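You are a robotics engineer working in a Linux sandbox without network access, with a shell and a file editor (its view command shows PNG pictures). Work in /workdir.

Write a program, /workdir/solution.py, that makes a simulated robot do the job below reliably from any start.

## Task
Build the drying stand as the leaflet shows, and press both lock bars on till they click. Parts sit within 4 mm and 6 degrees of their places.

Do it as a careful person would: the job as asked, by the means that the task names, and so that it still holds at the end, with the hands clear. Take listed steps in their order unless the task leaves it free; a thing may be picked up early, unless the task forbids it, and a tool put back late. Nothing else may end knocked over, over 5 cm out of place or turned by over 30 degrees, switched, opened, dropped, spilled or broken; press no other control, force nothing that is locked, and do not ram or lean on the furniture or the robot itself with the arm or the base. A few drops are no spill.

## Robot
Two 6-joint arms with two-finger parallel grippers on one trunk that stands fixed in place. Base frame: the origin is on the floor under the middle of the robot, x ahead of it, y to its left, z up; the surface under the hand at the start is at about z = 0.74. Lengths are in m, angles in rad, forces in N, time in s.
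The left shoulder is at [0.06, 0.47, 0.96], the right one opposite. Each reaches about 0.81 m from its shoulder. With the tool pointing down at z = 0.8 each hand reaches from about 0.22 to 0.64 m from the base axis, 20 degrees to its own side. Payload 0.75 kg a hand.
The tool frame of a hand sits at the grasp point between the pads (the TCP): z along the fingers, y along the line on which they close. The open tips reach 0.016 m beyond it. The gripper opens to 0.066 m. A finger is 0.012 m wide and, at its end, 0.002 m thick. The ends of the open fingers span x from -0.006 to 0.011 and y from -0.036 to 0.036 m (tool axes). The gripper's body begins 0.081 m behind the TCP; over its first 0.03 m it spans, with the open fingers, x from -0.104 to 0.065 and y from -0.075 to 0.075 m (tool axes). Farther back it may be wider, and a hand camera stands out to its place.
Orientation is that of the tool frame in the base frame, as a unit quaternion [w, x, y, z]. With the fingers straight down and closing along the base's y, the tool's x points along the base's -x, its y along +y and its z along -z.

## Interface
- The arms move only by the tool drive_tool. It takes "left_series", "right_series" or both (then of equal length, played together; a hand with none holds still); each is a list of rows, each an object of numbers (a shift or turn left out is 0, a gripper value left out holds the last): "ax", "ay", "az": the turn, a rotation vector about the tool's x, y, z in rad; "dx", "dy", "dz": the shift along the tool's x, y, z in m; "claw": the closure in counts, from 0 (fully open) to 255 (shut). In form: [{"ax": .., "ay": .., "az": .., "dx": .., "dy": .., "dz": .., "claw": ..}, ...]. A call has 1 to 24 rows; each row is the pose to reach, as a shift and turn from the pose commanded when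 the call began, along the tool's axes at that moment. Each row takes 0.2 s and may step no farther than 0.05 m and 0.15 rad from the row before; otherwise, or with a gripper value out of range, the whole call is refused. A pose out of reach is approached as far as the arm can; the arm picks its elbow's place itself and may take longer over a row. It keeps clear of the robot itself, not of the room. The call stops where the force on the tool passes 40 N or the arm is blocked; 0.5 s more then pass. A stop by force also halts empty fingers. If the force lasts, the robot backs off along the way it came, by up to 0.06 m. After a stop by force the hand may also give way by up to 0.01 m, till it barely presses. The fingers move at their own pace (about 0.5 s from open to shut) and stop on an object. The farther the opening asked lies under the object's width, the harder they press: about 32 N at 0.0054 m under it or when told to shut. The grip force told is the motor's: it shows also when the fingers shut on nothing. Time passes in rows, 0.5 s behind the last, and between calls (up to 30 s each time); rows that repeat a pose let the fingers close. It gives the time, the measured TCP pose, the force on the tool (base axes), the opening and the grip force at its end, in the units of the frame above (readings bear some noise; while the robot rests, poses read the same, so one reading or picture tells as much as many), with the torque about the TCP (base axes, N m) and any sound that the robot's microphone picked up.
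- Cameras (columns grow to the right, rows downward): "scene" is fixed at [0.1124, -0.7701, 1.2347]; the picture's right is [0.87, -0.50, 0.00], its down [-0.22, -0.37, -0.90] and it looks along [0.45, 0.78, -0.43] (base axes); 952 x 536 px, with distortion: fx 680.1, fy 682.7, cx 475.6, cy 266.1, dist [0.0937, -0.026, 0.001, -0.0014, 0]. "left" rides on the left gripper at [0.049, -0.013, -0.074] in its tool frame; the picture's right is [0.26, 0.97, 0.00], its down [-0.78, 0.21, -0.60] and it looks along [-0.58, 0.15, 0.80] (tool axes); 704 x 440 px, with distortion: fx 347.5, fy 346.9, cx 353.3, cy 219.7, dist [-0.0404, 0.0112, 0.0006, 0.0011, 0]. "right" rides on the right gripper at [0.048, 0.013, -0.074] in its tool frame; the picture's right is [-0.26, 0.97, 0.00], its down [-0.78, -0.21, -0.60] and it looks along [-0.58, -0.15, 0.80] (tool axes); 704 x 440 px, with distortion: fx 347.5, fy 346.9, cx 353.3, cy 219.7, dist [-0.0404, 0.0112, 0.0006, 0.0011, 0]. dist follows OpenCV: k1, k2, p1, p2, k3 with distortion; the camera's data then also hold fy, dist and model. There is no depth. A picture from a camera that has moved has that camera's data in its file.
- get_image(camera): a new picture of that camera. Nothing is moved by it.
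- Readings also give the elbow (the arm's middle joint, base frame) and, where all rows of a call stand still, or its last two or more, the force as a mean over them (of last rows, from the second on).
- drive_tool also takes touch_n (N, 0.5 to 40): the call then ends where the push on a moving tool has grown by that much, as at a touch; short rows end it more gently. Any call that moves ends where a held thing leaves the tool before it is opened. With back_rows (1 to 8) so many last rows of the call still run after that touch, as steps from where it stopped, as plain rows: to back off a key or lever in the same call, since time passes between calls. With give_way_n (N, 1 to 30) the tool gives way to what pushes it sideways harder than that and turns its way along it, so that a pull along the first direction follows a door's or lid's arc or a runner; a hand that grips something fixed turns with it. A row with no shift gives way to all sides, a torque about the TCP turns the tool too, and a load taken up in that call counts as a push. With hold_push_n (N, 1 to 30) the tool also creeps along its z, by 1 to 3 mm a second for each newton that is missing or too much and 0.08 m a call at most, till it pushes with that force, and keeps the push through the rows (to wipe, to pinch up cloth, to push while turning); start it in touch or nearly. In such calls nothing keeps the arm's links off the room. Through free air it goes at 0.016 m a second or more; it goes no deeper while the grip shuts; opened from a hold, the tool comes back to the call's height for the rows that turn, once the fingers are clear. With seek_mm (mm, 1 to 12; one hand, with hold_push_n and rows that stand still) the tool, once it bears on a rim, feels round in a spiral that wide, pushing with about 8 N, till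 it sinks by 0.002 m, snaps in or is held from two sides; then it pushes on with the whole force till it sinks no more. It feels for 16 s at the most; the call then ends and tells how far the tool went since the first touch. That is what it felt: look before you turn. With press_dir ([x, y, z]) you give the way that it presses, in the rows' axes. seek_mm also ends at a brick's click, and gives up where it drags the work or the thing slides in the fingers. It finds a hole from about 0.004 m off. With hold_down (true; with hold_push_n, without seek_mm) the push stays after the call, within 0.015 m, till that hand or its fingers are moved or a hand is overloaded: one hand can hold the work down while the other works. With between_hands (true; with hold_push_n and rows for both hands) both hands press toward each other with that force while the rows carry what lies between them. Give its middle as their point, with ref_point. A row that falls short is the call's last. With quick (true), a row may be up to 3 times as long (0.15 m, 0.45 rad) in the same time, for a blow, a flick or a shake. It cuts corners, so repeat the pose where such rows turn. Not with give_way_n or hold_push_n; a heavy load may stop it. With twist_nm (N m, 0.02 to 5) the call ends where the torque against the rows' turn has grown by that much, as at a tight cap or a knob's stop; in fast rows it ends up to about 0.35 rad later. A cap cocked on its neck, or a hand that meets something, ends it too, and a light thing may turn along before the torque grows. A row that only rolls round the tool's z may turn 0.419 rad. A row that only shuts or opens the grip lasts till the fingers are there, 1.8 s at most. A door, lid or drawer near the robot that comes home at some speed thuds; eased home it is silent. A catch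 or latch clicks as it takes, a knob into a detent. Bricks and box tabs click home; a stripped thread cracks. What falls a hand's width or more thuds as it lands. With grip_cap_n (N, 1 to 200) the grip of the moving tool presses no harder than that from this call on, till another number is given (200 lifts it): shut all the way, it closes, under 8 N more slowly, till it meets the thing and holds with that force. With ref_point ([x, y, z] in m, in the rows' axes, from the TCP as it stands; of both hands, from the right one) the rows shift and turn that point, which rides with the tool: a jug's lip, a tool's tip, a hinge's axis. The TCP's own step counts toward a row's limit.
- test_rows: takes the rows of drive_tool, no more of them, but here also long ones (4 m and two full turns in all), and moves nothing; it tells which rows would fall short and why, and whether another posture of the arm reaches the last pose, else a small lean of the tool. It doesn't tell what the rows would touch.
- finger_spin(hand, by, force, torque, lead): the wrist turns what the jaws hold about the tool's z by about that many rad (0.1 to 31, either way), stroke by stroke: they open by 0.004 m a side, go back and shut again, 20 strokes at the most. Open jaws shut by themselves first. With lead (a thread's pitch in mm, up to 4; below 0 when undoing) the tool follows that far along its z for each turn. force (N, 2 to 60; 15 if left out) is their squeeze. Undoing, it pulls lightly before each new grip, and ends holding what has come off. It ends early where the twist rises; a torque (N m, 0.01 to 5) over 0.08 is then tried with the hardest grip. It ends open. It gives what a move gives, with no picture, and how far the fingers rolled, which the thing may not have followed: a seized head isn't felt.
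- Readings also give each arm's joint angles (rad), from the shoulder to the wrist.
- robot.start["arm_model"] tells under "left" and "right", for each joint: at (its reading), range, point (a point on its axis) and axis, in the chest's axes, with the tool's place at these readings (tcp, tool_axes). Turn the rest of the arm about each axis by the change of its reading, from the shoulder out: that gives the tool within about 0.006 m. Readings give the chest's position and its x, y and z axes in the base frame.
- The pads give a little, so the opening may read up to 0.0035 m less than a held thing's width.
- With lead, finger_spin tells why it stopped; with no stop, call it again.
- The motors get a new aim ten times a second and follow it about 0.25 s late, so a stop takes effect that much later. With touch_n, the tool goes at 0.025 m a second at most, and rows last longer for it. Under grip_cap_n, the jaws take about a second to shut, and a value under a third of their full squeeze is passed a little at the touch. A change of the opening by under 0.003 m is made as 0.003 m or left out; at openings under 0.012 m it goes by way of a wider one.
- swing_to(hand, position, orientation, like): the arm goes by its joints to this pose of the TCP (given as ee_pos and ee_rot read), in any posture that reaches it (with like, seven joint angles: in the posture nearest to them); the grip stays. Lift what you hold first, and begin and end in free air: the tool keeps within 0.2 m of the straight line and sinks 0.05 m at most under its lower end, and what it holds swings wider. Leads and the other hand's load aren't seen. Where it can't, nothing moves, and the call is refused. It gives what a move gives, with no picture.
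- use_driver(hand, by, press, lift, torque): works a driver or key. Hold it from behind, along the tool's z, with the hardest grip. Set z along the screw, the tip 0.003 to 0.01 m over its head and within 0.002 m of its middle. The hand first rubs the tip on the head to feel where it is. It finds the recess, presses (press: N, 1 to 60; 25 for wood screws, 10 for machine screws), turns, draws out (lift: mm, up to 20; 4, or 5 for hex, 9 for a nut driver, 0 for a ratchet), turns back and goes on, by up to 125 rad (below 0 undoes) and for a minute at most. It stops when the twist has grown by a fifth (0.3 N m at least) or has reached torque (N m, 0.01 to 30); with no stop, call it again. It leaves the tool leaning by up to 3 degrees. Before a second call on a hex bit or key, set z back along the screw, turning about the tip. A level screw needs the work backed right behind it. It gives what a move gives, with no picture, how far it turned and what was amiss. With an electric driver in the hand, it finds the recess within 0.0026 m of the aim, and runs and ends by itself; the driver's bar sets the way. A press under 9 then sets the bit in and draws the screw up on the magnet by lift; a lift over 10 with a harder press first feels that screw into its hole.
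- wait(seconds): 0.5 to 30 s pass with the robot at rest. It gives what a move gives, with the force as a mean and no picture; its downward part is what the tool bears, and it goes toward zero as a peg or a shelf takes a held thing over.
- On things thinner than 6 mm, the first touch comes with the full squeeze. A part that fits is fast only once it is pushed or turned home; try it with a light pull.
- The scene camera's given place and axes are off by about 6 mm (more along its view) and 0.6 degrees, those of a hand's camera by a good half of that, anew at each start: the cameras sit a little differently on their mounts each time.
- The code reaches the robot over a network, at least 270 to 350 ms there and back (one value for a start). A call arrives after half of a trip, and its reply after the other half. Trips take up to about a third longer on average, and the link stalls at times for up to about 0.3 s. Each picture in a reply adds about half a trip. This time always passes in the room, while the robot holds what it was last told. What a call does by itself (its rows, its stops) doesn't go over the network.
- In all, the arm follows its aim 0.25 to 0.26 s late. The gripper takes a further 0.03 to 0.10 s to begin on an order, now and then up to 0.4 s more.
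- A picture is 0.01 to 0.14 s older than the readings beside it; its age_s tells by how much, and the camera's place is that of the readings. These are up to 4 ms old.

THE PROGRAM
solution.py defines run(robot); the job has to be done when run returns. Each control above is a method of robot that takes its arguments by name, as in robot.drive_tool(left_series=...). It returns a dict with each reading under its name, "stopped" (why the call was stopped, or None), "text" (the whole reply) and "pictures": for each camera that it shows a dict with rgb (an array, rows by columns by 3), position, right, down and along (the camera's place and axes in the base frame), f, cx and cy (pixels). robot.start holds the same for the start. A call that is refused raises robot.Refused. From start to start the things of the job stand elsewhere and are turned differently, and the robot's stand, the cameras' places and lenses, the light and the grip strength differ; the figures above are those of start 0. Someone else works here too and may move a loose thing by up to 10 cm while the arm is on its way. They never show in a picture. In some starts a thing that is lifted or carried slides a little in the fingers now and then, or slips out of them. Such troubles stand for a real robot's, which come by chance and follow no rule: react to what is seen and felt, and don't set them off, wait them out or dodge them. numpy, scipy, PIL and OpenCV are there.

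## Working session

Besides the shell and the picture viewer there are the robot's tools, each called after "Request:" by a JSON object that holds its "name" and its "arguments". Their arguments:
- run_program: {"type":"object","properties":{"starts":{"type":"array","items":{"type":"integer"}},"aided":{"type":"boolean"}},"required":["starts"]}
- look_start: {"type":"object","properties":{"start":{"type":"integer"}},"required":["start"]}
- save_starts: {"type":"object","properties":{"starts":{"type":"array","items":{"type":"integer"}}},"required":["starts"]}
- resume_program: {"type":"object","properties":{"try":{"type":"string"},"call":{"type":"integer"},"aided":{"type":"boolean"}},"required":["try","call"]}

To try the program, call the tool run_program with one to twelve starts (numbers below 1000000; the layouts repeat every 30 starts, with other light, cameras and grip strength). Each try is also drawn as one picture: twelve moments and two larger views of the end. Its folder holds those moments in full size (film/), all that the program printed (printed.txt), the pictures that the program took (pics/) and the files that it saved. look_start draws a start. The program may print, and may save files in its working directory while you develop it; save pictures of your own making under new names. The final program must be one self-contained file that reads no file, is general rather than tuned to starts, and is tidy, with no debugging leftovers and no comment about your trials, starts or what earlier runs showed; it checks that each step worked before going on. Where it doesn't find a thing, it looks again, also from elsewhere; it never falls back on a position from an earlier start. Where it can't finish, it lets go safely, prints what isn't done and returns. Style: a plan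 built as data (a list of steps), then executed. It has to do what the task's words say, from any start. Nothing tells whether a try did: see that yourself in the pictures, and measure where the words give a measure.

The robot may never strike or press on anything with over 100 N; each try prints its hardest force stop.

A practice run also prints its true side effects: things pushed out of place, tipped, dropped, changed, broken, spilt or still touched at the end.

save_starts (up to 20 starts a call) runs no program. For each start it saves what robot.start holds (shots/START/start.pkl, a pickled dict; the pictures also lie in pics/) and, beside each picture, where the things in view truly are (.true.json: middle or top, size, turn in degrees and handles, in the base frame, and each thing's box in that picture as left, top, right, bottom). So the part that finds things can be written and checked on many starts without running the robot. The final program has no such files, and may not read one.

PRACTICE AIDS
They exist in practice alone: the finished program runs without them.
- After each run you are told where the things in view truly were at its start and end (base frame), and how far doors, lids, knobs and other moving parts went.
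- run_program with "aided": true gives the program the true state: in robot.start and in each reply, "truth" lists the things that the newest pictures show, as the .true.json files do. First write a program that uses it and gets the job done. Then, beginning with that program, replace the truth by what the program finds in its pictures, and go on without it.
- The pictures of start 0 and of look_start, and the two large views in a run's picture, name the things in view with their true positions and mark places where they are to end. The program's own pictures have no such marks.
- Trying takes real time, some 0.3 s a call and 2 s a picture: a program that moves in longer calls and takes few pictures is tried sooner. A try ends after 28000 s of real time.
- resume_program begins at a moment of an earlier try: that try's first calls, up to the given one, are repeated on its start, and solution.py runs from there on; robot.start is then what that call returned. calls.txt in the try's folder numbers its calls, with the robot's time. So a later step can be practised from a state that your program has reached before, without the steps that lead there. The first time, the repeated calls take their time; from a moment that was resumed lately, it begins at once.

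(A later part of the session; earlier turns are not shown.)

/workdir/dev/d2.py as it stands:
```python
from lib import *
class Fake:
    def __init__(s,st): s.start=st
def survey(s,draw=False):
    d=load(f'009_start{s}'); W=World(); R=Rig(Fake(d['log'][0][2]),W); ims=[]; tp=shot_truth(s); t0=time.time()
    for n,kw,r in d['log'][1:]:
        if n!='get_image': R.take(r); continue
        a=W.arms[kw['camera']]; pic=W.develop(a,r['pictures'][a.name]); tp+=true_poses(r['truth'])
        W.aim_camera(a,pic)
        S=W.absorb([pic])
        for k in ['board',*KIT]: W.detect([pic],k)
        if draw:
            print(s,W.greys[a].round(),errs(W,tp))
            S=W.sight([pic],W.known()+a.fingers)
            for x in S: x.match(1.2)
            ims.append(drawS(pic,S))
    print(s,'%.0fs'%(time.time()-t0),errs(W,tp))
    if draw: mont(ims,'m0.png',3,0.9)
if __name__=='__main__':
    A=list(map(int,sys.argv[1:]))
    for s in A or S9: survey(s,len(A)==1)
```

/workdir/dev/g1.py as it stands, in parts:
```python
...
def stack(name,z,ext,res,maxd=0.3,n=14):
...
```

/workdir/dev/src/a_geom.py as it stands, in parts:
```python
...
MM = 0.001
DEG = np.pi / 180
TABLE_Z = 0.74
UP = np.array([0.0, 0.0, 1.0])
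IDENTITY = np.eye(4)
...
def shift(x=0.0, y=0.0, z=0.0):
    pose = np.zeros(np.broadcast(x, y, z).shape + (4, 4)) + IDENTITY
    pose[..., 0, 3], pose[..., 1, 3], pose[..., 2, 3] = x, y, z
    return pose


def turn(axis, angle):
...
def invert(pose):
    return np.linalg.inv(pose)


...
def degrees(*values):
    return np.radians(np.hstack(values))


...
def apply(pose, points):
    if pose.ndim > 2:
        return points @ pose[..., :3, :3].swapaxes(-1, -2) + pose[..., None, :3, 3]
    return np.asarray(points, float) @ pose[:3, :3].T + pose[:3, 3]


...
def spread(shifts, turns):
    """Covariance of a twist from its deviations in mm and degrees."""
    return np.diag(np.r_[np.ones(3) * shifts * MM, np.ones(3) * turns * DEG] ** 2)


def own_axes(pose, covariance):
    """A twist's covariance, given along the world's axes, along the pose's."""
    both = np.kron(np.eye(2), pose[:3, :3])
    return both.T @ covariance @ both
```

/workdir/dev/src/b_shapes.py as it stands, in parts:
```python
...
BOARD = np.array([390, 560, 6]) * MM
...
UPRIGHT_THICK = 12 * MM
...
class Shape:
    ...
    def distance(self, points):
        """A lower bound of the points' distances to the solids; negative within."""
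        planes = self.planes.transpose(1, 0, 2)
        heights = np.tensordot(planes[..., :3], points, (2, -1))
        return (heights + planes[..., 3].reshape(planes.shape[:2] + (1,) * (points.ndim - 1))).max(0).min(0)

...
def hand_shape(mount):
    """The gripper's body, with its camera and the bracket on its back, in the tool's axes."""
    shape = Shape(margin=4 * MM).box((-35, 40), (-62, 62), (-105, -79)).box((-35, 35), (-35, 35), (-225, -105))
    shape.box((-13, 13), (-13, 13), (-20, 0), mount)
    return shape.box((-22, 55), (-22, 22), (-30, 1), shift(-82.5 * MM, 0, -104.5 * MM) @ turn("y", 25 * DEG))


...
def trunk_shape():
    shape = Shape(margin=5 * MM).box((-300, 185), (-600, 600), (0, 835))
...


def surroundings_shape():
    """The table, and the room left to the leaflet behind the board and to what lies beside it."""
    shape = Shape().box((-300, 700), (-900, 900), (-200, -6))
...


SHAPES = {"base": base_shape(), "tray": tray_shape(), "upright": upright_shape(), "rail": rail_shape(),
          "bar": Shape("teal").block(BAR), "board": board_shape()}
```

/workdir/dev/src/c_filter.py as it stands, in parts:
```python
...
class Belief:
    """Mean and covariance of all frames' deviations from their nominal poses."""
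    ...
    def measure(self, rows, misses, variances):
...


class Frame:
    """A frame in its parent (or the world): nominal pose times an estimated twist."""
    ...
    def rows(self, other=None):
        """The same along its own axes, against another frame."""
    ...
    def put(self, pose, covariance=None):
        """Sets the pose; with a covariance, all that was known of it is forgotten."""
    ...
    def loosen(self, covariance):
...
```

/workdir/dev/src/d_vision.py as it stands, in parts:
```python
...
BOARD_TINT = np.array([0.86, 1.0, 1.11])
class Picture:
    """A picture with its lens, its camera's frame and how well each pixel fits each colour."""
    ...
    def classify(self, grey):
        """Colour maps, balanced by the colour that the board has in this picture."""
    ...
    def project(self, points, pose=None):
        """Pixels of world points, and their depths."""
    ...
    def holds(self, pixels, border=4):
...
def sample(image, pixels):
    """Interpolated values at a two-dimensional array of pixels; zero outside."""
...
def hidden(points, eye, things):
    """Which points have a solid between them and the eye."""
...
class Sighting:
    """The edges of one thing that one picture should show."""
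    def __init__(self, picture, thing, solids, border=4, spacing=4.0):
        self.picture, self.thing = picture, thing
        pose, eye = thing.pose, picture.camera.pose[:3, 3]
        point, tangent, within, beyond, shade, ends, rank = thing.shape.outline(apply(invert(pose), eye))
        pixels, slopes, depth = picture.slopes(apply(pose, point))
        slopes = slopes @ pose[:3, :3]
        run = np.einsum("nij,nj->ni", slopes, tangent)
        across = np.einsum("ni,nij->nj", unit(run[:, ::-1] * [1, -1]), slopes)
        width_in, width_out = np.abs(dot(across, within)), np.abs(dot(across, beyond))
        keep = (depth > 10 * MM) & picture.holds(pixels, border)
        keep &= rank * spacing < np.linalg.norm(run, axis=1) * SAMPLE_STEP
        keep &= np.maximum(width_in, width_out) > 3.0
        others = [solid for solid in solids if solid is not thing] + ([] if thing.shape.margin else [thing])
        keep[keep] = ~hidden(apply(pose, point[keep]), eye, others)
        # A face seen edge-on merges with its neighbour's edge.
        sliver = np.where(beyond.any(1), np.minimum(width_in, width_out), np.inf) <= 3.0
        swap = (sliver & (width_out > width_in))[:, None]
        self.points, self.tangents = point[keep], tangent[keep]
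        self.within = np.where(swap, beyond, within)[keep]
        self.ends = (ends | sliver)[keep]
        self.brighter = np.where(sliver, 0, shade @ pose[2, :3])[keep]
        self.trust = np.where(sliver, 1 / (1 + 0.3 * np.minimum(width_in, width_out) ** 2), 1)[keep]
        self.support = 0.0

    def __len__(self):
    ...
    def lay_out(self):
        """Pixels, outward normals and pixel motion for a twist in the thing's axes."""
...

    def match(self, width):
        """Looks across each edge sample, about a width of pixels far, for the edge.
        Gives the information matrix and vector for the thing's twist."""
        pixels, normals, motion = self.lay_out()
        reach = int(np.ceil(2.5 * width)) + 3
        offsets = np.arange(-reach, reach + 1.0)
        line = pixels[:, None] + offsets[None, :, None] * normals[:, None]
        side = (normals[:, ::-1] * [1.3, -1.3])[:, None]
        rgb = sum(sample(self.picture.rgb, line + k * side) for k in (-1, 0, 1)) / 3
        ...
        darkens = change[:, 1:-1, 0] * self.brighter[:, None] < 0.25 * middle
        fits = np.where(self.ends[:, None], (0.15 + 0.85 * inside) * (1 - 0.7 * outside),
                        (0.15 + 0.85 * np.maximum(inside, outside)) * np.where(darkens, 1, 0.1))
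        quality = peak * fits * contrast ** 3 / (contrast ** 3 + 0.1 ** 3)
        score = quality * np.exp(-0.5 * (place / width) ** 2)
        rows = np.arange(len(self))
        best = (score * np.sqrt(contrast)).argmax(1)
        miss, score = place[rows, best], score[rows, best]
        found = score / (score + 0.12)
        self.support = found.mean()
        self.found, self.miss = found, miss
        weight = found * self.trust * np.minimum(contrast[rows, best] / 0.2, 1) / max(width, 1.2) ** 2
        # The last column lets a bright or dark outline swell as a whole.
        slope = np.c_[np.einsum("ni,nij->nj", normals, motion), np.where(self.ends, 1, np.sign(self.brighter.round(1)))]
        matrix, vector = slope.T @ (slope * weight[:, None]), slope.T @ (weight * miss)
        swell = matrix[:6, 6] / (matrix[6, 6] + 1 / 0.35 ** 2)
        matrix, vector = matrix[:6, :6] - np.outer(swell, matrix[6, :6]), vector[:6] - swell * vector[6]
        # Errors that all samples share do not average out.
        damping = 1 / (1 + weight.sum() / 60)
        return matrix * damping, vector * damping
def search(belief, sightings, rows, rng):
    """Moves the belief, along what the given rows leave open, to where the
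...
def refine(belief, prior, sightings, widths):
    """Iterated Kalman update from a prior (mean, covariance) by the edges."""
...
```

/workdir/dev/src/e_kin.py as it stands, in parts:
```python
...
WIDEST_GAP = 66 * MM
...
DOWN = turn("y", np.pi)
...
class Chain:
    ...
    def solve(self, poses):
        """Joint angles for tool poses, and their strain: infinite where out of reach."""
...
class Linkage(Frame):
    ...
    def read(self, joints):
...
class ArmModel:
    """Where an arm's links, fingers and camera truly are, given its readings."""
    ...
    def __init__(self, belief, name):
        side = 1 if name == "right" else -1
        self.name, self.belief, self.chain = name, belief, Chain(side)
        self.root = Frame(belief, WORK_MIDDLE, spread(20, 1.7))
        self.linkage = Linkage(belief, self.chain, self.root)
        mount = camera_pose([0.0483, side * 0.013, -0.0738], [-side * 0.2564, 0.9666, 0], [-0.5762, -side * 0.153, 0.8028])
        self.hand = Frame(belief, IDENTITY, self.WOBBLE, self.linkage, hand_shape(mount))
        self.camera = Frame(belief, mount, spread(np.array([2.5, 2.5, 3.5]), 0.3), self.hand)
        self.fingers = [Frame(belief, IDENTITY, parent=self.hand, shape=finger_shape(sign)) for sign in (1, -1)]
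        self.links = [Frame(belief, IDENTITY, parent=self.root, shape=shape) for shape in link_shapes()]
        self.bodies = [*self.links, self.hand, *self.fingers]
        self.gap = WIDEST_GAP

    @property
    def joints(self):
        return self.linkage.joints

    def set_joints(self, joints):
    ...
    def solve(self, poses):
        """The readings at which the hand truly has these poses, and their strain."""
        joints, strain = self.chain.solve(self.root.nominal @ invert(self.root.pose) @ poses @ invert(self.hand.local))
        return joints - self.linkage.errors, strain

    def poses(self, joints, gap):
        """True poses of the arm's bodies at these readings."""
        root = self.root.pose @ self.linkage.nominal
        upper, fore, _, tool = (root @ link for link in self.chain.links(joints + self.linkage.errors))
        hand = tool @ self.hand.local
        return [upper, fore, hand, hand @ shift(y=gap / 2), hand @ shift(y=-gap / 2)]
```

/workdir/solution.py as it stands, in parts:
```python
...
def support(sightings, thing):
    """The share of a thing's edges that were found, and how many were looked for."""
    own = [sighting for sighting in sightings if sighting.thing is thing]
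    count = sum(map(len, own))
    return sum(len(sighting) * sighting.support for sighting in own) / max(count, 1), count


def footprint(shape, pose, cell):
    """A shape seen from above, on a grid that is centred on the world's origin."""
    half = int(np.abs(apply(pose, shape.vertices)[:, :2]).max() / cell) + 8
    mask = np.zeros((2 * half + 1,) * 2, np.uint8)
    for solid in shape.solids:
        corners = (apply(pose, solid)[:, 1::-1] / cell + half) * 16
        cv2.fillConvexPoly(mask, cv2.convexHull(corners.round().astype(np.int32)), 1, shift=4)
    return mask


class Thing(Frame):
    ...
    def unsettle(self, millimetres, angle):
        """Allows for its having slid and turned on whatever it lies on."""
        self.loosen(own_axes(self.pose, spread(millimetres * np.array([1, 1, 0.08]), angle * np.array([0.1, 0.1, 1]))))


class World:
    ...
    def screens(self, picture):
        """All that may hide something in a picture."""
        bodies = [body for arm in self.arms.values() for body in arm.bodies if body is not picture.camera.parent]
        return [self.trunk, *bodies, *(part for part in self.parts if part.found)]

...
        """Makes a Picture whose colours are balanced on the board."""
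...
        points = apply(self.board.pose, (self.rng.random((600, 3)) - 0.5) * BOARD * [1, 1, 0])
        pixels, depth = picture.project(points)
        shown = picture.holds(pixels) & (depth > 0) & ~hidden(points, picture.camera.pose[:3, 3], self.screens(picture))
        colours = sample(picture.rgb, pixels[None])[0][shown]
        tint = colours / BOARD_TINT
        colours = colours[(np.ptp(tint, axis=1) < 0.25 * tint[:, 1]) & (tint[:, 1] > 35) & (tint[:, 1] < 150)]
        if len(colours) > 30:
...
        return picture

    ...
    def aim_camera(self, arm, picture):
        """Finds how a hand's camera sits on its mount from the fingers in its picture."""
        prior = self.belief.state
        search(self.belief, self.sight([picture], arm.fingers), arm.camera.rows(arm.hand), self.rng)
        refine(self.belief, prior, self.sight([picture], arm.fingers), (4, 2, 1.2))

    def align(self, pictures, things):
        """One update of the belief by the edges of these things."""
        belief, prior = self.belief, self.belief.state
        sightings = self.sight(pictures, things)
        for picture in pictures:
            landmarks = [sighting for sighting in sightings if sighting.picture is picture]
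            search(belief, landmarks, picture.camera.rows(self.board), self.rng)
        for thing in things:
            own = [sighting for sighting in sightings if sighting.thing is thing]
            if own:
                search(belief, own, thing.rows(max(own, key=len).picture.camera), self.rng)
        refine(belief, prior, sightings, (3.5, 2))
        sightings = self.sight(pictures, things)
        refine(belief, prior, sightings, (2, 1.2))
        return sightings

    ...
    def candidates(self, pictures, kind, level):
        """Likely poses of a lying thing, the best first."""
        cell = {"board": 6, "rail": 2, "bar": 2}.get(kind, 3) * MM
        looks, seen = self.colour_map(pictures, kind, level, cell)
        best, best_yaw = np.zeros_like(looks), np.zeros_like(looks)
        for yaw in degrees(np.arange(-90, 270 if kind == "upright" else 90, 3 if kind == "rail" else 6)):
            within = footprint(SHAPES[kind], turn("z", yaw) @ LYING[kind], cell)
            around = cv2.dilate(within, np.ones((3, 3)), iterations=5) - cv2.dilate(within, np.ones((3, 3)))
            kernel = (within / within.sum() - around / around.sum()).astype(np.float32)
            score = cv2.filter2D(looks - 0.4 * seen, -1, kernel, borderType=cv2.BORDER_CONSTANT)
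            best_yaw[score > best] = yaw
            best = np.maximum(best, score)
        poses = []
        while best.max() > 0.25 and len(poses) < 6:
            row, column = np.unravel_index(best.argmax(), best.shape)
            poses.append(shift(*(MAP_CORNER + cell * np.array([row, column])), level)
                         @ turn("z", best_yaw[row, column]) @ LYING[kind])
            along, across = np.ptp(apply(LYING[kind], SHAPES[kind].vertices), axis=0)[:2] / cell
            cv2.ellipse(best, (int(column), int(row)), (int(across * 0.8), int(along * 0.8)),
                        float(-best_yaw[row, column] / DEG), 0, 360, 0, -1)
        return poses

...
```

View /workdir/dev/m0.png

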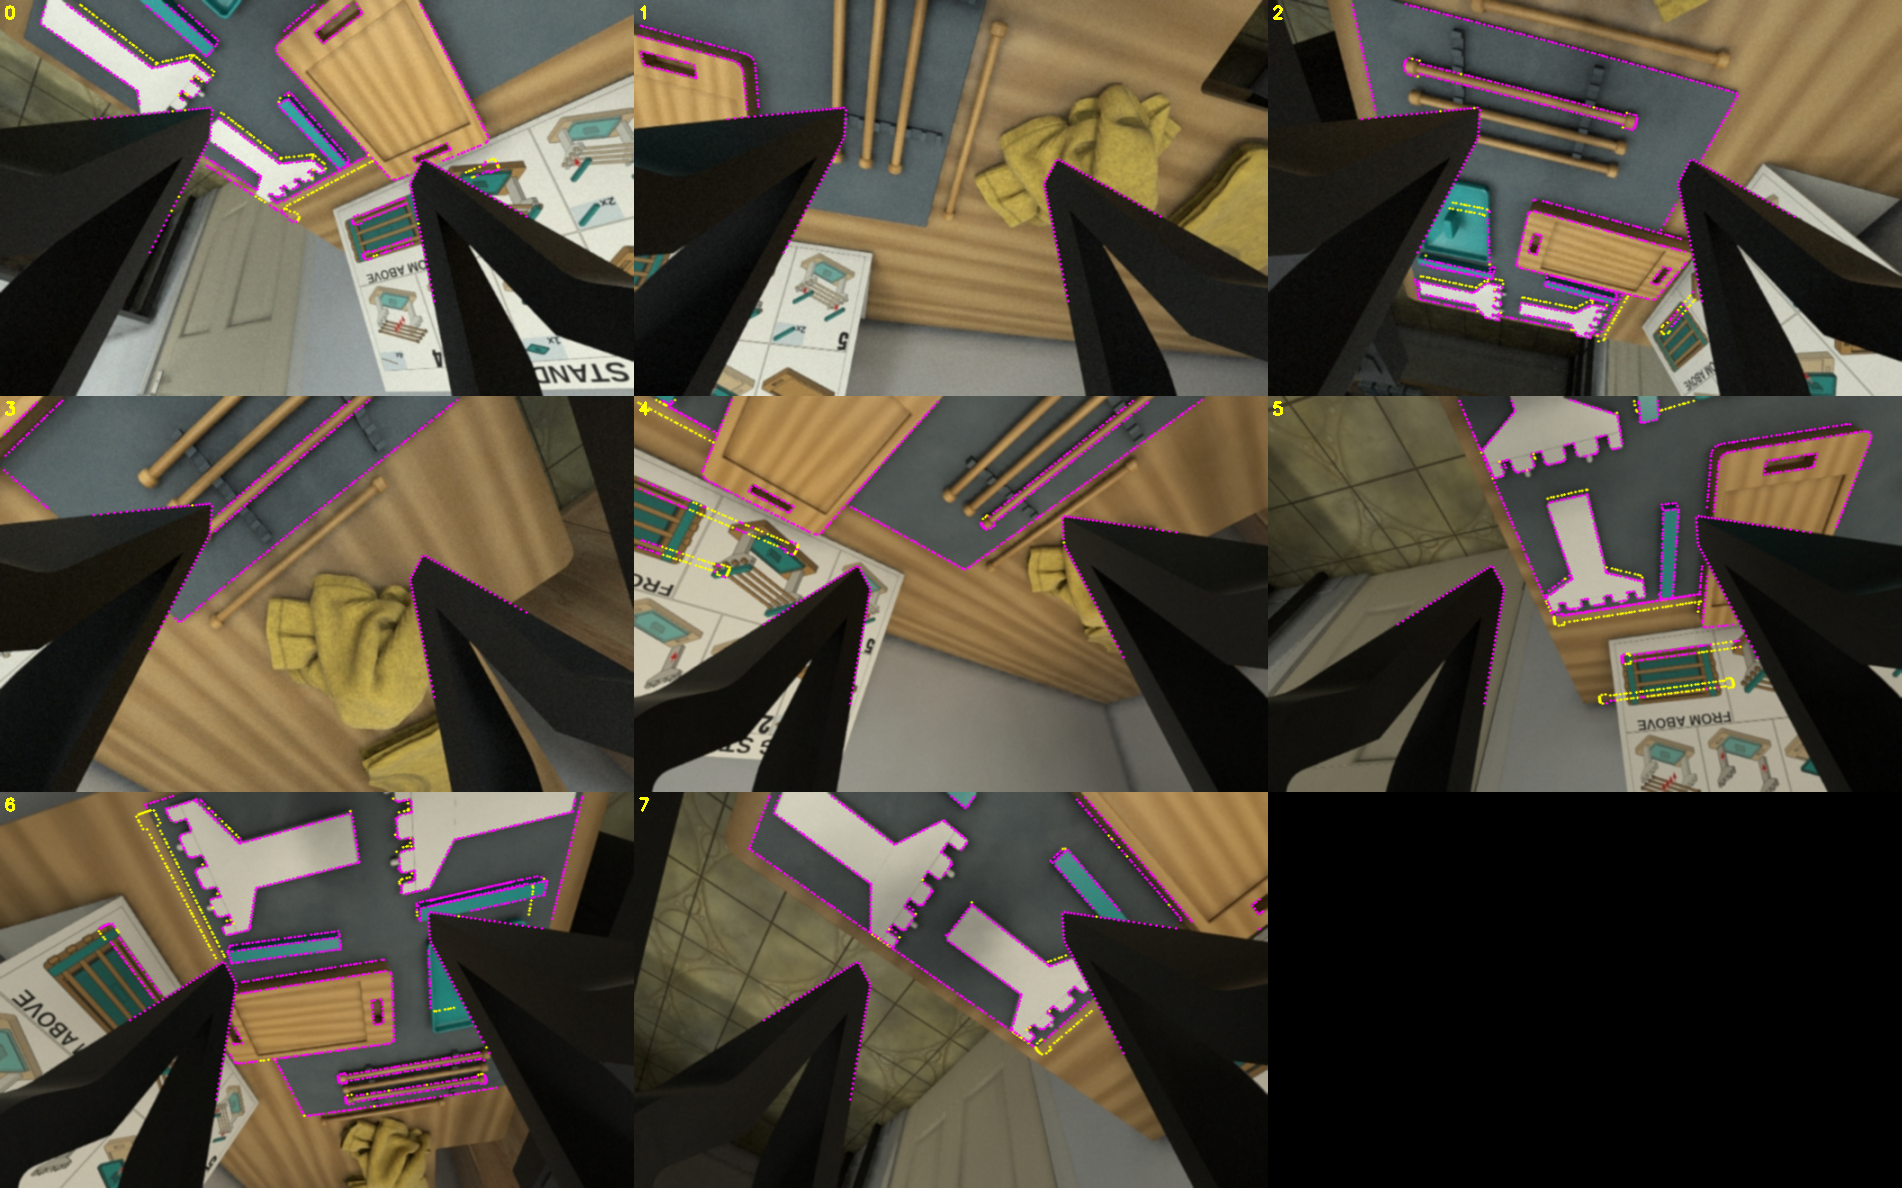

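```bash
cd /workdir/dev && cat > t.py <<'E'
from c3 import *
for R in D:
    e=np.array([r['T'][:3,:3]@r['e'][:3] for r in R])*1e3; print(e.mean(0).round(1),e.std(0).round(1),np.linalg.norm([r['e'][3:] for r in R],axis=1).mean()/DEG, np.mean([r['T'][:3,3] for r in R],0).round(2))
E
python3 t.py; python3 - <<'E'
p='src/e_kin.py'; s=open(p).read()
s=s.replace('''        self.hand = Frame(belief, IDENTITY, self.WOBBLE, self.linkage, hand_shape(mount))
''','''        self.flange = Frame(belief, IDENTITY, spread(1.0, 0.3), self.linkage)
        self.hand = Frame(belief, IDENTITY, self.WOBBLE, self.flange, hand_shape(mount))
''').replace('''        self.gap = WIDEST_GAP

''','''        self.gap = WIDEST_GAP
        # Over the table, the errors of root and joints nearly cancel at the fingertips.
        self.linkage.read(self.chain.solve(shift(0.4, -0.15 * side, 0.87) @ DOWN)[0])
        belief.measure(self.hand.rows()[:3], np.zeros(3), np.full(3, (6 * MM) ** 2))

''',1).replace('''        joints, strain = self.chain.solve(self.root.nominal @ invert(self.root.pose) @ poses @ invert(self.hand.local))
''','''        tools = poses @ invert(self.flange.local @ self.hand.local)
        joints, strain = self.chain.solve(self.root.nominal @ invert(self.root.pose) @ tools)
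''').replace('hand = tool @ self.hand.local','hand = tool @ (self.flange.local @ self.hand.local)')
open(p,'w').write(s)

p='src/d_vision.py'; s=open(p).read()
s=s.replace('''        self.support = 0.0
''','''        self.found = np.zeros(len(self.points))
''').replace('''        found = score / (score + 0.12)
        self.support = found.mean()
        self.found, self.miss = found, miss
        weight = found *''','''        self.found = score / (score + 0.12)
        weight = self.found *''').replace('''    def match(self''','''    def sides(self):
        """For each edge sample, which of the thing's four flanks it outlines (or -1)."""
        _, normals, motion = self.lay_out()
        level = np.argsort(np.abs(self.thing.pose[2, :3]))[:2]
        pull = np.einsum("ni,nij->nj", normals, motion[..., np.sort(level)])
        return np.where(self.ends, np.c_[pull, -pull].argmax(1), -1)

    def match(self''')
open(p,'w').write(s)
E
cat > src/f_world.py <<'E'
# --------------------------------------------------------------------------
# The world: finding things and keeping track of them
# --------------------------------------------------------------------------

KIT = {"base": 1, "tray": 1, "upright": 2, "bar": 2, "rail": 4}
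LYING = {"board": IDENTITY, "base": IDENTITY, "tray": IDENTITY, "bar": turn("z", np.pi / 2), "rail": shift(z=8 * MM),
         "upright": shift(-88 * MM, 0, UPRIGHT_THICK / 2) @ turn("y", np.pi / 2)}
BOARD_Z = TABLE_Z + BOARD[2]
WELL_SEEN, POORLY_SEEN = 0.58, 0.42


def support(sightings, thing):
    """The share of a thing's edges that were found, and how many were looked for."""
    found = np.concatenate([[], *(sighting.found for sighting in sightings if sighting.thing is thing)])
    return found.sum() / max(len(found), 1), len(found)


def flanks(sightings, thing):
    """The same for the edges across each of its two level axes, on either side of its middle."""
    found, count = np.zeros(4), np.zeros(4)
    level = np.sort(np.argsort(np.abs(thing.pose[2, :3]))[:2])
    for sighting in sightings:
        if sighting.thing is thing:
            _, normals, motion = sighting.lay_out()
            axis = np.abs(np.einsum("ni,nij->nj", normals, motion[..., level])).argmax(1)
            beyond = (sighting.points - thing.shape.middle)[np.arange(len(axis)), level[axis]] > 0
            found += np.bincount(2 * axis + beyond, sighting.found, 4)
            count += np.bincount(2 * axis + beyond, minlength=4)
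    return found / np.maximum(count, 1), count


def footprint(shape, pose, cell):
    """A shape seen from above, on a grid that is centred on the world's origin."""
    half = int(np.abs(apply(pose, shape.vertices)[:, :2]).max() / cell) + 8
    mask = np.zeros((2 * half + 1,) * 2, np.uint8)
    for solid in shape.solids:
        corners = (apply(pose, solid)[:, 1::-1] / cell + half) * 16
        cv2.fillConvexPoly(mask, cv2.convexHull(corners.round().astype(np.int32)), 1, shift=4)
    return mask


class Thing(Frame):
    def __init__(self, belief, kind):
        super().__init__(belief, IDENTITY, spread(0, 0), shape=SHAPES[kind])
        self.kind = kind
        self.found = False
        self.holder = None

    def unsettle(self, millimetres, angle):
        """Allows for its having slid and turned on whatever it lies on."""
        rise = {"board": 0.0, "rail": 0.3}.get(self.kind, 0.06)
        self.loosen(own_axes(self.pose, spread(millimetres * np.array([1, 1, rise]), angle * np.array([rise, rise, 1]))))


class World:
    def __init__(self):
        self.belief = Belief()
        self.rng = np.random.default_rng(0)
        self.arms = {name: ArmModel(self.belief, name) for name in ("left", "right")}
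        self.greys = {}
        self.board = Thing(self.belief, "board")
        self.board.put(shift(0.47, 0, BOARD_Z))
        self.parts = [Thing(self.belief, kind) for kind, count in KIT.items() for _ in range(count)]
        self.base = self.parts[0]
        self.trunk = Frame(self.belief, IDENTITY, shape=trunk_shape())
        self.surroundings = Frame(self.belief, IDENTITY, parent=self.board, shape=surroundings_shape())

    def known(self):
        return [thing for thing in [self.board, *self.parts] if thing.found]

    def lost(self, *kinds):
        return [thing for thing in [self.board, *self.parts] if thing.kind in kinds and not thing.found]

    def screens(self, picture):
        """All that may hide something in a picture."""
        bodies = [body for arm in self.arms.values() for body in arm.bodies if body is not picture.camera.parent]
        return [self.trunk, *bodies, *(part for part in self.parts if part.found)]

    def develop(self, arm, data):
        """Makes a Picture whose colours are balanced on the board."""
        picture = Picture(data, arm.camera)
        points = apply(self.board.pose, (self.rng.random((900, 3)) - 0.5) * BOARD * [1, 1, 0])
        pixels, depth = picture.project(points)
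        shown = picture.holds(pixels) & (depth > 0) & ~hidden(points, picture.camera.pose[:3, 3], self.screens(picture))
        colours = sample(picture.rgb, pixels[None])[0][shown]
        tint = colours / BOARD_TINT
        colours = colours[(np.ptp(tint, axis=1) < 0.25 * tint[:, 1]) & (tint[:, 1] > 35) & (tint[:, 1] < 150)]
        if len(colours) > 20:
            self.greys[arm] = np.quantile(colours, 0.6, axis=0)
        picture.classify(self.greys.get(arm, 80 * BOARD_TINT))
        return picture

    def sight(self, pictures, things):
        sightings = [Sighting(picture, thing, self.screens(picture)) for picture in pictures for thing in things]
        return [sighting for sighting in sightings if len(sighting) > 5]

    def aim_camera(self, arm, picture):
        """Finds how a hand's camera sits on its mount from the fingers in its picture."""
        prior = self.belief.state
        search(self.belief, self.sight([picture], arm.fingers), arm.camera.rows(arm.hand), self.rng)
        refine(self.belief, prior, self.sight([picture], arm.fingers), (4, 2, 1.2))

    def align(self, pictures, things):
        """One update of the belief by the edges of these things."""
        belief, prior = self.belief, self.belief.state
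        sightings = self.sight(pictures, things)
        for picture in pictures:
            landmarks = [each for each in sightings if each.picture is picture and not each.thing.holder]
            if len(landmarks) > 1:
                search(belief, landmarks, picture.camera.rows(max(landmarks, key=len).thing), self.rng)
        for thing in things:
            own = [sighting for sighting in sightings if sighting.thing is thing]
            if own:
                search(belief, own, thing.rows(max(own, key=len).picture.camera), self.rng)
        refine(belief, prior, sightings, (3.5, 2))
        sightings = self.sight(pictures, things)
        refine(belief, prior, sightings, (2, 1.2))
        return sightings

    def absorb(self, pictures):
        """Updates the belief by new pictures. A part that is not where it was
        believed to be is looked for nearby, and failing that counts as lost."""
        prior, things = self.belief.state, self.known()
        sightings = self.align(pictures, things)
        doubtful = {}
        for part in self.parts:
            (share, count), (shares, counts) = support(sightings, part), flanks(sightings, part)
            if count and not part.holder and (share < WELL_SEEN or (shares[counts > 8] < 0.15).any()):
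                doubtful[part] = share, count
        if not doubtful:
            return sightings
        self.belief.state = prior
        sightings = self.align(pictures, [thing for thing in things if thing not in doubtful])
        for part, (share, count) in doubtful.items():
            prior = self.belief.state
            part.unsettle(10, 5)
            moved = self.align(pictures, [part])
            if count > 40 and support(moved, part)[0] > max(share + 0.12, WELL_SEEN) and not self.overlaps(part):
                sightings += moved
                continue
            self.belief.state = prior
            if share > POORLY_SEEN:
                sightings += self.align(pictures, [part])
            elif count > 60 and share < 0.25:
                part.found = False
        return sightings

    def overlaps(self, part):
        core = apply(part.pose, np.array([solid.mean(0) for solid in part.shape.solids]))
        return any(other.shape.distance(apply(invert(other.pose), core)).min() < 0
                   for other in self.parts if other.found and other is not part and "base" not in (part.kind, other.kind))

    def colour_map(self, picture, kind, grid):
        """From above: how much each spot of a level grid looks like a lying
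        thing of this kind (above zero) or unlike it (below); zero where unseen."""
        shape = SHAPES[kind]
        heights = apply(LYING[kind], shape.vertices)[:, 2]
        heights = [heights.mean()] if kind == "rail" else [heights.min(), min(heights.max(), 14 * MM)]
        looks = 1.0
        for height in heights:
            pixels, depth = picture.project(grid + height * UP)
            looks = np.minimum(looks, sample(picture.colours[shape.colour], pixels))
        if kind == "rail":
            light = sample(picture.rgb[..., 0].copy(), pixels)
            disc = cv2.getStructuringElement(cv2.MORPH_ELLIPSE, (13, 13))
            looks *= np.clip(cv2.morphologyEx(light, cv2.MORPH_TOPHAT, disc) / (light + 10) / 0.15, 0, 1)
        coarse = grid[1::3, 1::3] + heights[-1] * UP
        blocked = hidden(coarse.reshape(-1, 3), picture.camera.pose[:3, 3], self.screens(picture))
        seen = cv2.resize(blocked.reshape(coarse.shape[:2]).astype(np.float32), grid.shape[1::-1]) == 0
        seen &= picture.holds(pixels) & (depth > 0)
        if kind == "base":
            seen &= (np.abs(apply(invert(self.board.pose), grid)[..., :2]) < BOARD[:2] / 2).all(-1)
        return ((looks - 0.4) * seen).astype(np.float32)

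    def candidates(self, picture, kind, level):
        """Likely poses of a lying thing, the best first."""
        cell = {"board": 6, "rail": 2, "bar": 2}.get(kind, 3) * MM
        xs, ys = (np.arange(-reach, reach, cell) for reach in ((0.4, 0.55) if kind == "board" else (0.26, 0.42)))
        grid = np.stack(np.broadcast_arrays(xs[:, None], ys, level), -1) + self.board.pose[:3, 3]
        looks = self.colour_map(picture, kind, grid)
        best, best_yaw = np.zeros_like(looks), np.zeros_like(looks)
        for yaw in degrees(np.arange(-90, 270 if kind == "upright" else 90, 2.5 if kind == "rail" else 6)):
            within = footprint(SHAPES[kind], turn("z", yaw) @ LYING[kind], cell)
            around = cv2.dilate(within, np.ones((3, 3)), iterations=4) - cv2.dilate(within, np.ones((3, 3)))
            kernel = (within / within.sum() - around / around.sum()).astype(np.float32)
            score = cv2.filter2D(looks, -1, kernel, borderType=cv2.BORDER_CONSTANT)
            best_yaw[score > best] = yaw
            best = np.maximum(best, score)
        length, width = np.ptp(apply(LYING[kind], SHAPES[kind].vertices), axis=0)[:2] / cell
        poses = []
        while best.max() > 0.15 and len(poses) < 8:
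            row, column = np.unravel_index(best.argmax(), best.shape)
            yaw = float(best_yaw[row, column])
            poses.append(shift(*grid[row, column]) @ turn("z", yaw) @ LYING[kind])
            cv2.ellipse(best, (int(column), int(row)), (int(0.6 * width), int(0.4 * length)), -yaw / DEG, 0, 360, 0, -1)
        return poses

    def confirm(self, picture, thing, pose):
        """Takes a lost thing to be near this pose if all its flanks show there."""
        prior = self.belief.state
        before = thing.pose
        thing.parent = None
        thing.put(pose, spread(0, 0))
        thing.unsettle(10, 5)
        sightings = self.align([picture], [thing])
        (share, count), (shares, counts) = support(sightings, thing), flanks(sightings, thing)
        shown = counts >= 4
        enough = shown[:2].any() and shown[2:].any() and (thing is self.board or shown.sum() >= 3 + (thing.kind == "rail"))
        thing.found = enough and share > 0.5 and count > 30 and shares[shown].min() > 0.3 and not self.overlaps(thing)
        thing.note = share, shares, counts
        if not thing.found:
            self.belief.state = prior
            thing.put(before)
        return thing.found

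    def detect(self, picture):
        """Looks all over a picture for the things that are lost."""
        for kind in ["board", *KIT]:
            if self.lost(kind) and (self.board.found or kind == "board"):
                for pose in self.candidates(picture, kind, 0.0):
                    if self.lost(kind):
                        self.confirm(picture, self.lost(kind)[0], pose)


E
python3 - <<'E'
p='src/d_vision.py'; s=open(p).read()
a=s.index('    def sides(self'); b=s.index('    def match(self'); s=s[:a]+s[b:]; open(p,'w').write(s)
p='d2.py'; s=open(p).read()
s=s.replace("for k in ['board',*KIT]: W.detect([pic],k)","W.detect(pic)"); open(p,'w').write(s)
E
python3 d2.py
```

```text
[-3.1  2.7  4.8] [2.5 1.9 2.7] 3.1510526831354713 [0.38 0.03 0.9 ]
[-3.9  2.6  3.8] [3.1 3.9 2.3] 2.2111438594685895 [ 0.4  -0.22  0.93]
[-3.3 -3.6  1.3] [2.6 2.4 1.8] 4.499626902710697 [0.32 0.06 0.92]
[-2.1  6.8  1.9] [3.1 3.4 1.3] 2.4098225353419416 [ 0.35 -0.12  0.91]
[ 0.9  2.6 -1.1] [2.6 3.1 1.8] 3.3699124333007675 [0.37 0.16 0.91]
[ 1.  -0.1 -5.2] [3.5 4.2 2.4] 4.110915737710115 [ 0.38 -0.09  0.91]
[-2.  -2.2  3.8] [4.1 1.9 3. ] 2.876641333141519 [0.27 0.01 0.92]
[-3.8  5.1  4.7] [3.6 3.9 2.4] 3.0010994387710013 [ 0.35 -0.21  0.92]
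0 7s boa 5/0.74 bas 5/0.84 tra 5/0.74 upr 5/0.60 upr 5/0.58 bar 4/0.88 bar 6/0.87 rai 4/0.86 rai 4/0.76 rai 4/0.76 rai --
5 8s boa 7/0.72 bas 7/0.85 tra 7/0.88 upr 8/0.72 upr 8/0.69 bar 8/0.89 bar 5/0.89 rai 10/0.86 rai 5/0.82 rai 6/0.75 rai 5/0.71
6 8s boa 14/0.66 bas 18/0.85 tra 12/0.84 upr 23/0.69 upr 19/0.64 bar 22/0.85 bar 17/0.89 rai 8/0.84 rai 8/0.83 rai 20/0.69 rai --
7 11s boa 88/0.73 bas 10/0.81 tra 9/0.78 upr 10/0.71 upr 8/0.67 bar 9/0.88 bar -- rai 10/0.81 rai -- rai -- rai --
10 7s boa 6/0.85 bas 6/0.88 tra 6/0.88 upr 6/0.71 upr 5/0.68 bar 6/0.89 bar 5/0.88 rai 6/0.85 rai 6/0.75 rai 5/0.72 rai 6/0.77
11 9s boa 114/0.81 bas 9/0.87 tra 39/0.65 upr 9/0.68 upr 8/0.69 bar 8/0.88 bar -- rai 7/0.86 rai 7/0.86 rai 7/0.86 rai 7/0.84
13 6s boa 130/0.60 bas 11/0.87 tra 11/0.73 upr 10/0.66 upr 12/0.81 bar 12/0.88 bar 11/0.89 rai 12/0.85 rai 12/0.86 rai 13/0.86 rai 15/0.86
16 8s boa 28/0.87 bas 28/0.88 tra 30/0.83 upr 40/0.68 upr 39/0.74 bar 23/0.88 bar 36/0.81 rai 19/0.74 rai 22/0.61 rai 12/0.66 rai --
17 11s boa 0/0.84 bas 0/0.88 tra 0/0.84 upr 1/0.71 upr 2/0.68 bar 4/0.84 bar 2/0.88 rai 1/0.85 rai 1/0.68 rai 2/0.87 rai --
24 8s boa 120/0.81 bas 4/0.56 tra 2/0.78 upr 5/0.68 upr 3/0.74 bar 4/0.86 bar 1/0.88 rai 5/0.86 rai 6/0.85 rai 6/0.85 rai 8/0.82
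27 10s boa 7/0.86 bas 7/0.85 tra 7/0.81 upr 8/0.71 upr 8/0.68 bar 8/0.89 bar 6/0.88 rai 5/0.81 rai -- rai -- rai --
29 11s boa 82/0.60 bas 8/0.83 tra 7/0.60 upr 3/0.68 upr 3/0.69 bar 6/0.89 bar 9/0.88 rai 88/0.58 rai 10/0.79 rai -- rai --
```

```bash
cd /workdir/dev; wc -l src/*.py *.py; cat src/a_geom.py
```

```text
  123 src/a_geom.py
  249 src/b_shapes.py
   92 src/c_filter.py
  208 src/d_vision.py
  160 src/e_kin.py
  224 src/f_world.py
   86 src/g_space.py
  109 src/h_rig.py
   24 c1.py
   21 c2.py
   36 c3.py
   11 d1.py
   21 d2.py
   24 drv0.py
   19 e1.py
   31 f1.py
   10 f2.py
   12 f3.py
   20 f4.py
   28 fg.py
   34 fg2.py
   34 g1.py
   33 kin0.py
   54 lib.py
   11 mont.py
   16 plot.py
   20 rec.py
    3 t.py
   45 v0.py
   56 v1.py
 1814 total
"""Builds the drying stand: tray, two uprights, four rails, two lock bars.

The poses of the parts, the cameras and the arms' reading errors are kept in
one Kalman filter that is fed by matching the parts' outlines to pictures.
The job is a list of steps (PLAN, at the end); each step is looked at before
it is done and checked afterwards.
"""
import itertools

import cv2
import numpy as np
from scipy.spatial import ConvexHull
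from scipy.spatial.transform import Rotation

cv2.setNumThreads(1)

MM = 0.001
DEG = np.pi / 180
TABLE_Z = 0.74
UP = np.array([0.0, 0.0, 1.0])
IDENTITY = np.eye(4)


# --------------------------------------------------------------------------
# Poses (4 x 4 matrices, or stacks of them) and twists (shift, turn)
# --------------------------------------------------------------------------

def shift(x=0.0, y=0.0, z=0.0):
    pose = np.zeros(np.broadcast(x, y, z).shape + (4, 4)) + IDENTITY
    pose[..., 0, 3], pose[..., 1, 3], pose[..., 2, 3] = x, y, z
    return pose


def turn(axis, angle):
    i, j = {"x": (1, 2), "y": (2, 0), "z": (0, 1)}[axis]
    pose = np.zeros(np.shape(angle) + (4, 4)) + IDENTITY
    pose[..., i, i] = pose[..., j, j] = np.cos(angle)
    pose[..., j, i] = np.sin(angle)
    pose[..., i, j] = -pose[..., j, i]
    return pose


def invert(pose):
    return np.linalg.inv(pose)


def products(*factors):
    """All products of one pose from each factor, as one stack of poses."""
    poses = IDENTITY[None]
    for factor in factors:
        poses = (poses[:, None] @ np.reshape(factor, (-1, 4, 4))).reshape(-1, 4, 4)
    return poses


def degrees(*values):
    return np.radians(np.hstack(values))


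def from_twist(twist):
    pose = shift(*twist[:3])
    pose[:3, :3] = cv2.Rodrigues(np.array(twist[3:], float))[0]
    return pose


def to_twist(pose):
    return np.r_[pose[:3, 3], cv2.Rodrigues(pose[:3, :3].copy())[0].ravel()]


def apply(pose, points):
    if pose.ndim > 2:
        return points @ pose[..., :3, :3].swapaxes(-1, -2) + pose[..., None, :3, 3]
    return np.asarray(points, float) @ pose[:3, :3].T + pose[:3, 3]


def adjoint(pose):
    """Maps a twist in the pose's own axes to one about the world's origin."""
    out = np.zeros((6, 6))
    out[:3, :3] = out[3:, 3:] = pose[:3, :3]
    out[:3, 3:] = np.cross(pose[:3, 3], pose[:3, :3].T).T
    return out


def between(start, end, share):
    return start @ from_twist(share * to_twist(invert(start) @ end))


def apart(one, other):
    """Distance and angle between two poses."""
    twist = to_twist(invert(one) @ other)
    return np.linalg.norm(twist[:3]), np.linalg.norm(twist[3:])


def heading(pose, axis=0):
    return np.arctan2(pose[1, axis], pose[0, axis])


def wrap(angle):
    return (angle + np.pi) % (2 * np.pi) - np.pi


def unit(vectors):
    return vectors / (np.linalg.norm(vectors, axis=-1, keepdims=True) + 1e-12)


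def dot(one, other):
    return (one * other).sum(-1)


def step(value):
    return 0.5 + 0.5 * np.tanh(0.5 * value)


def spread(shifts, turns):
    """Covariance of a twist from its deviations in mm and degrees."""
    return np.diag(np.r_[np.ones(3) * shifts * MM, np.ones(3) * turns * DEG] ** 2)


def own_axes(pose, covariance):
    """A twist's covariance, given along the world's axes, along the pose's."""
    both = np.kron(np.eye(2), pose[:3, :3])
    return both.T @ covariance @ both
```

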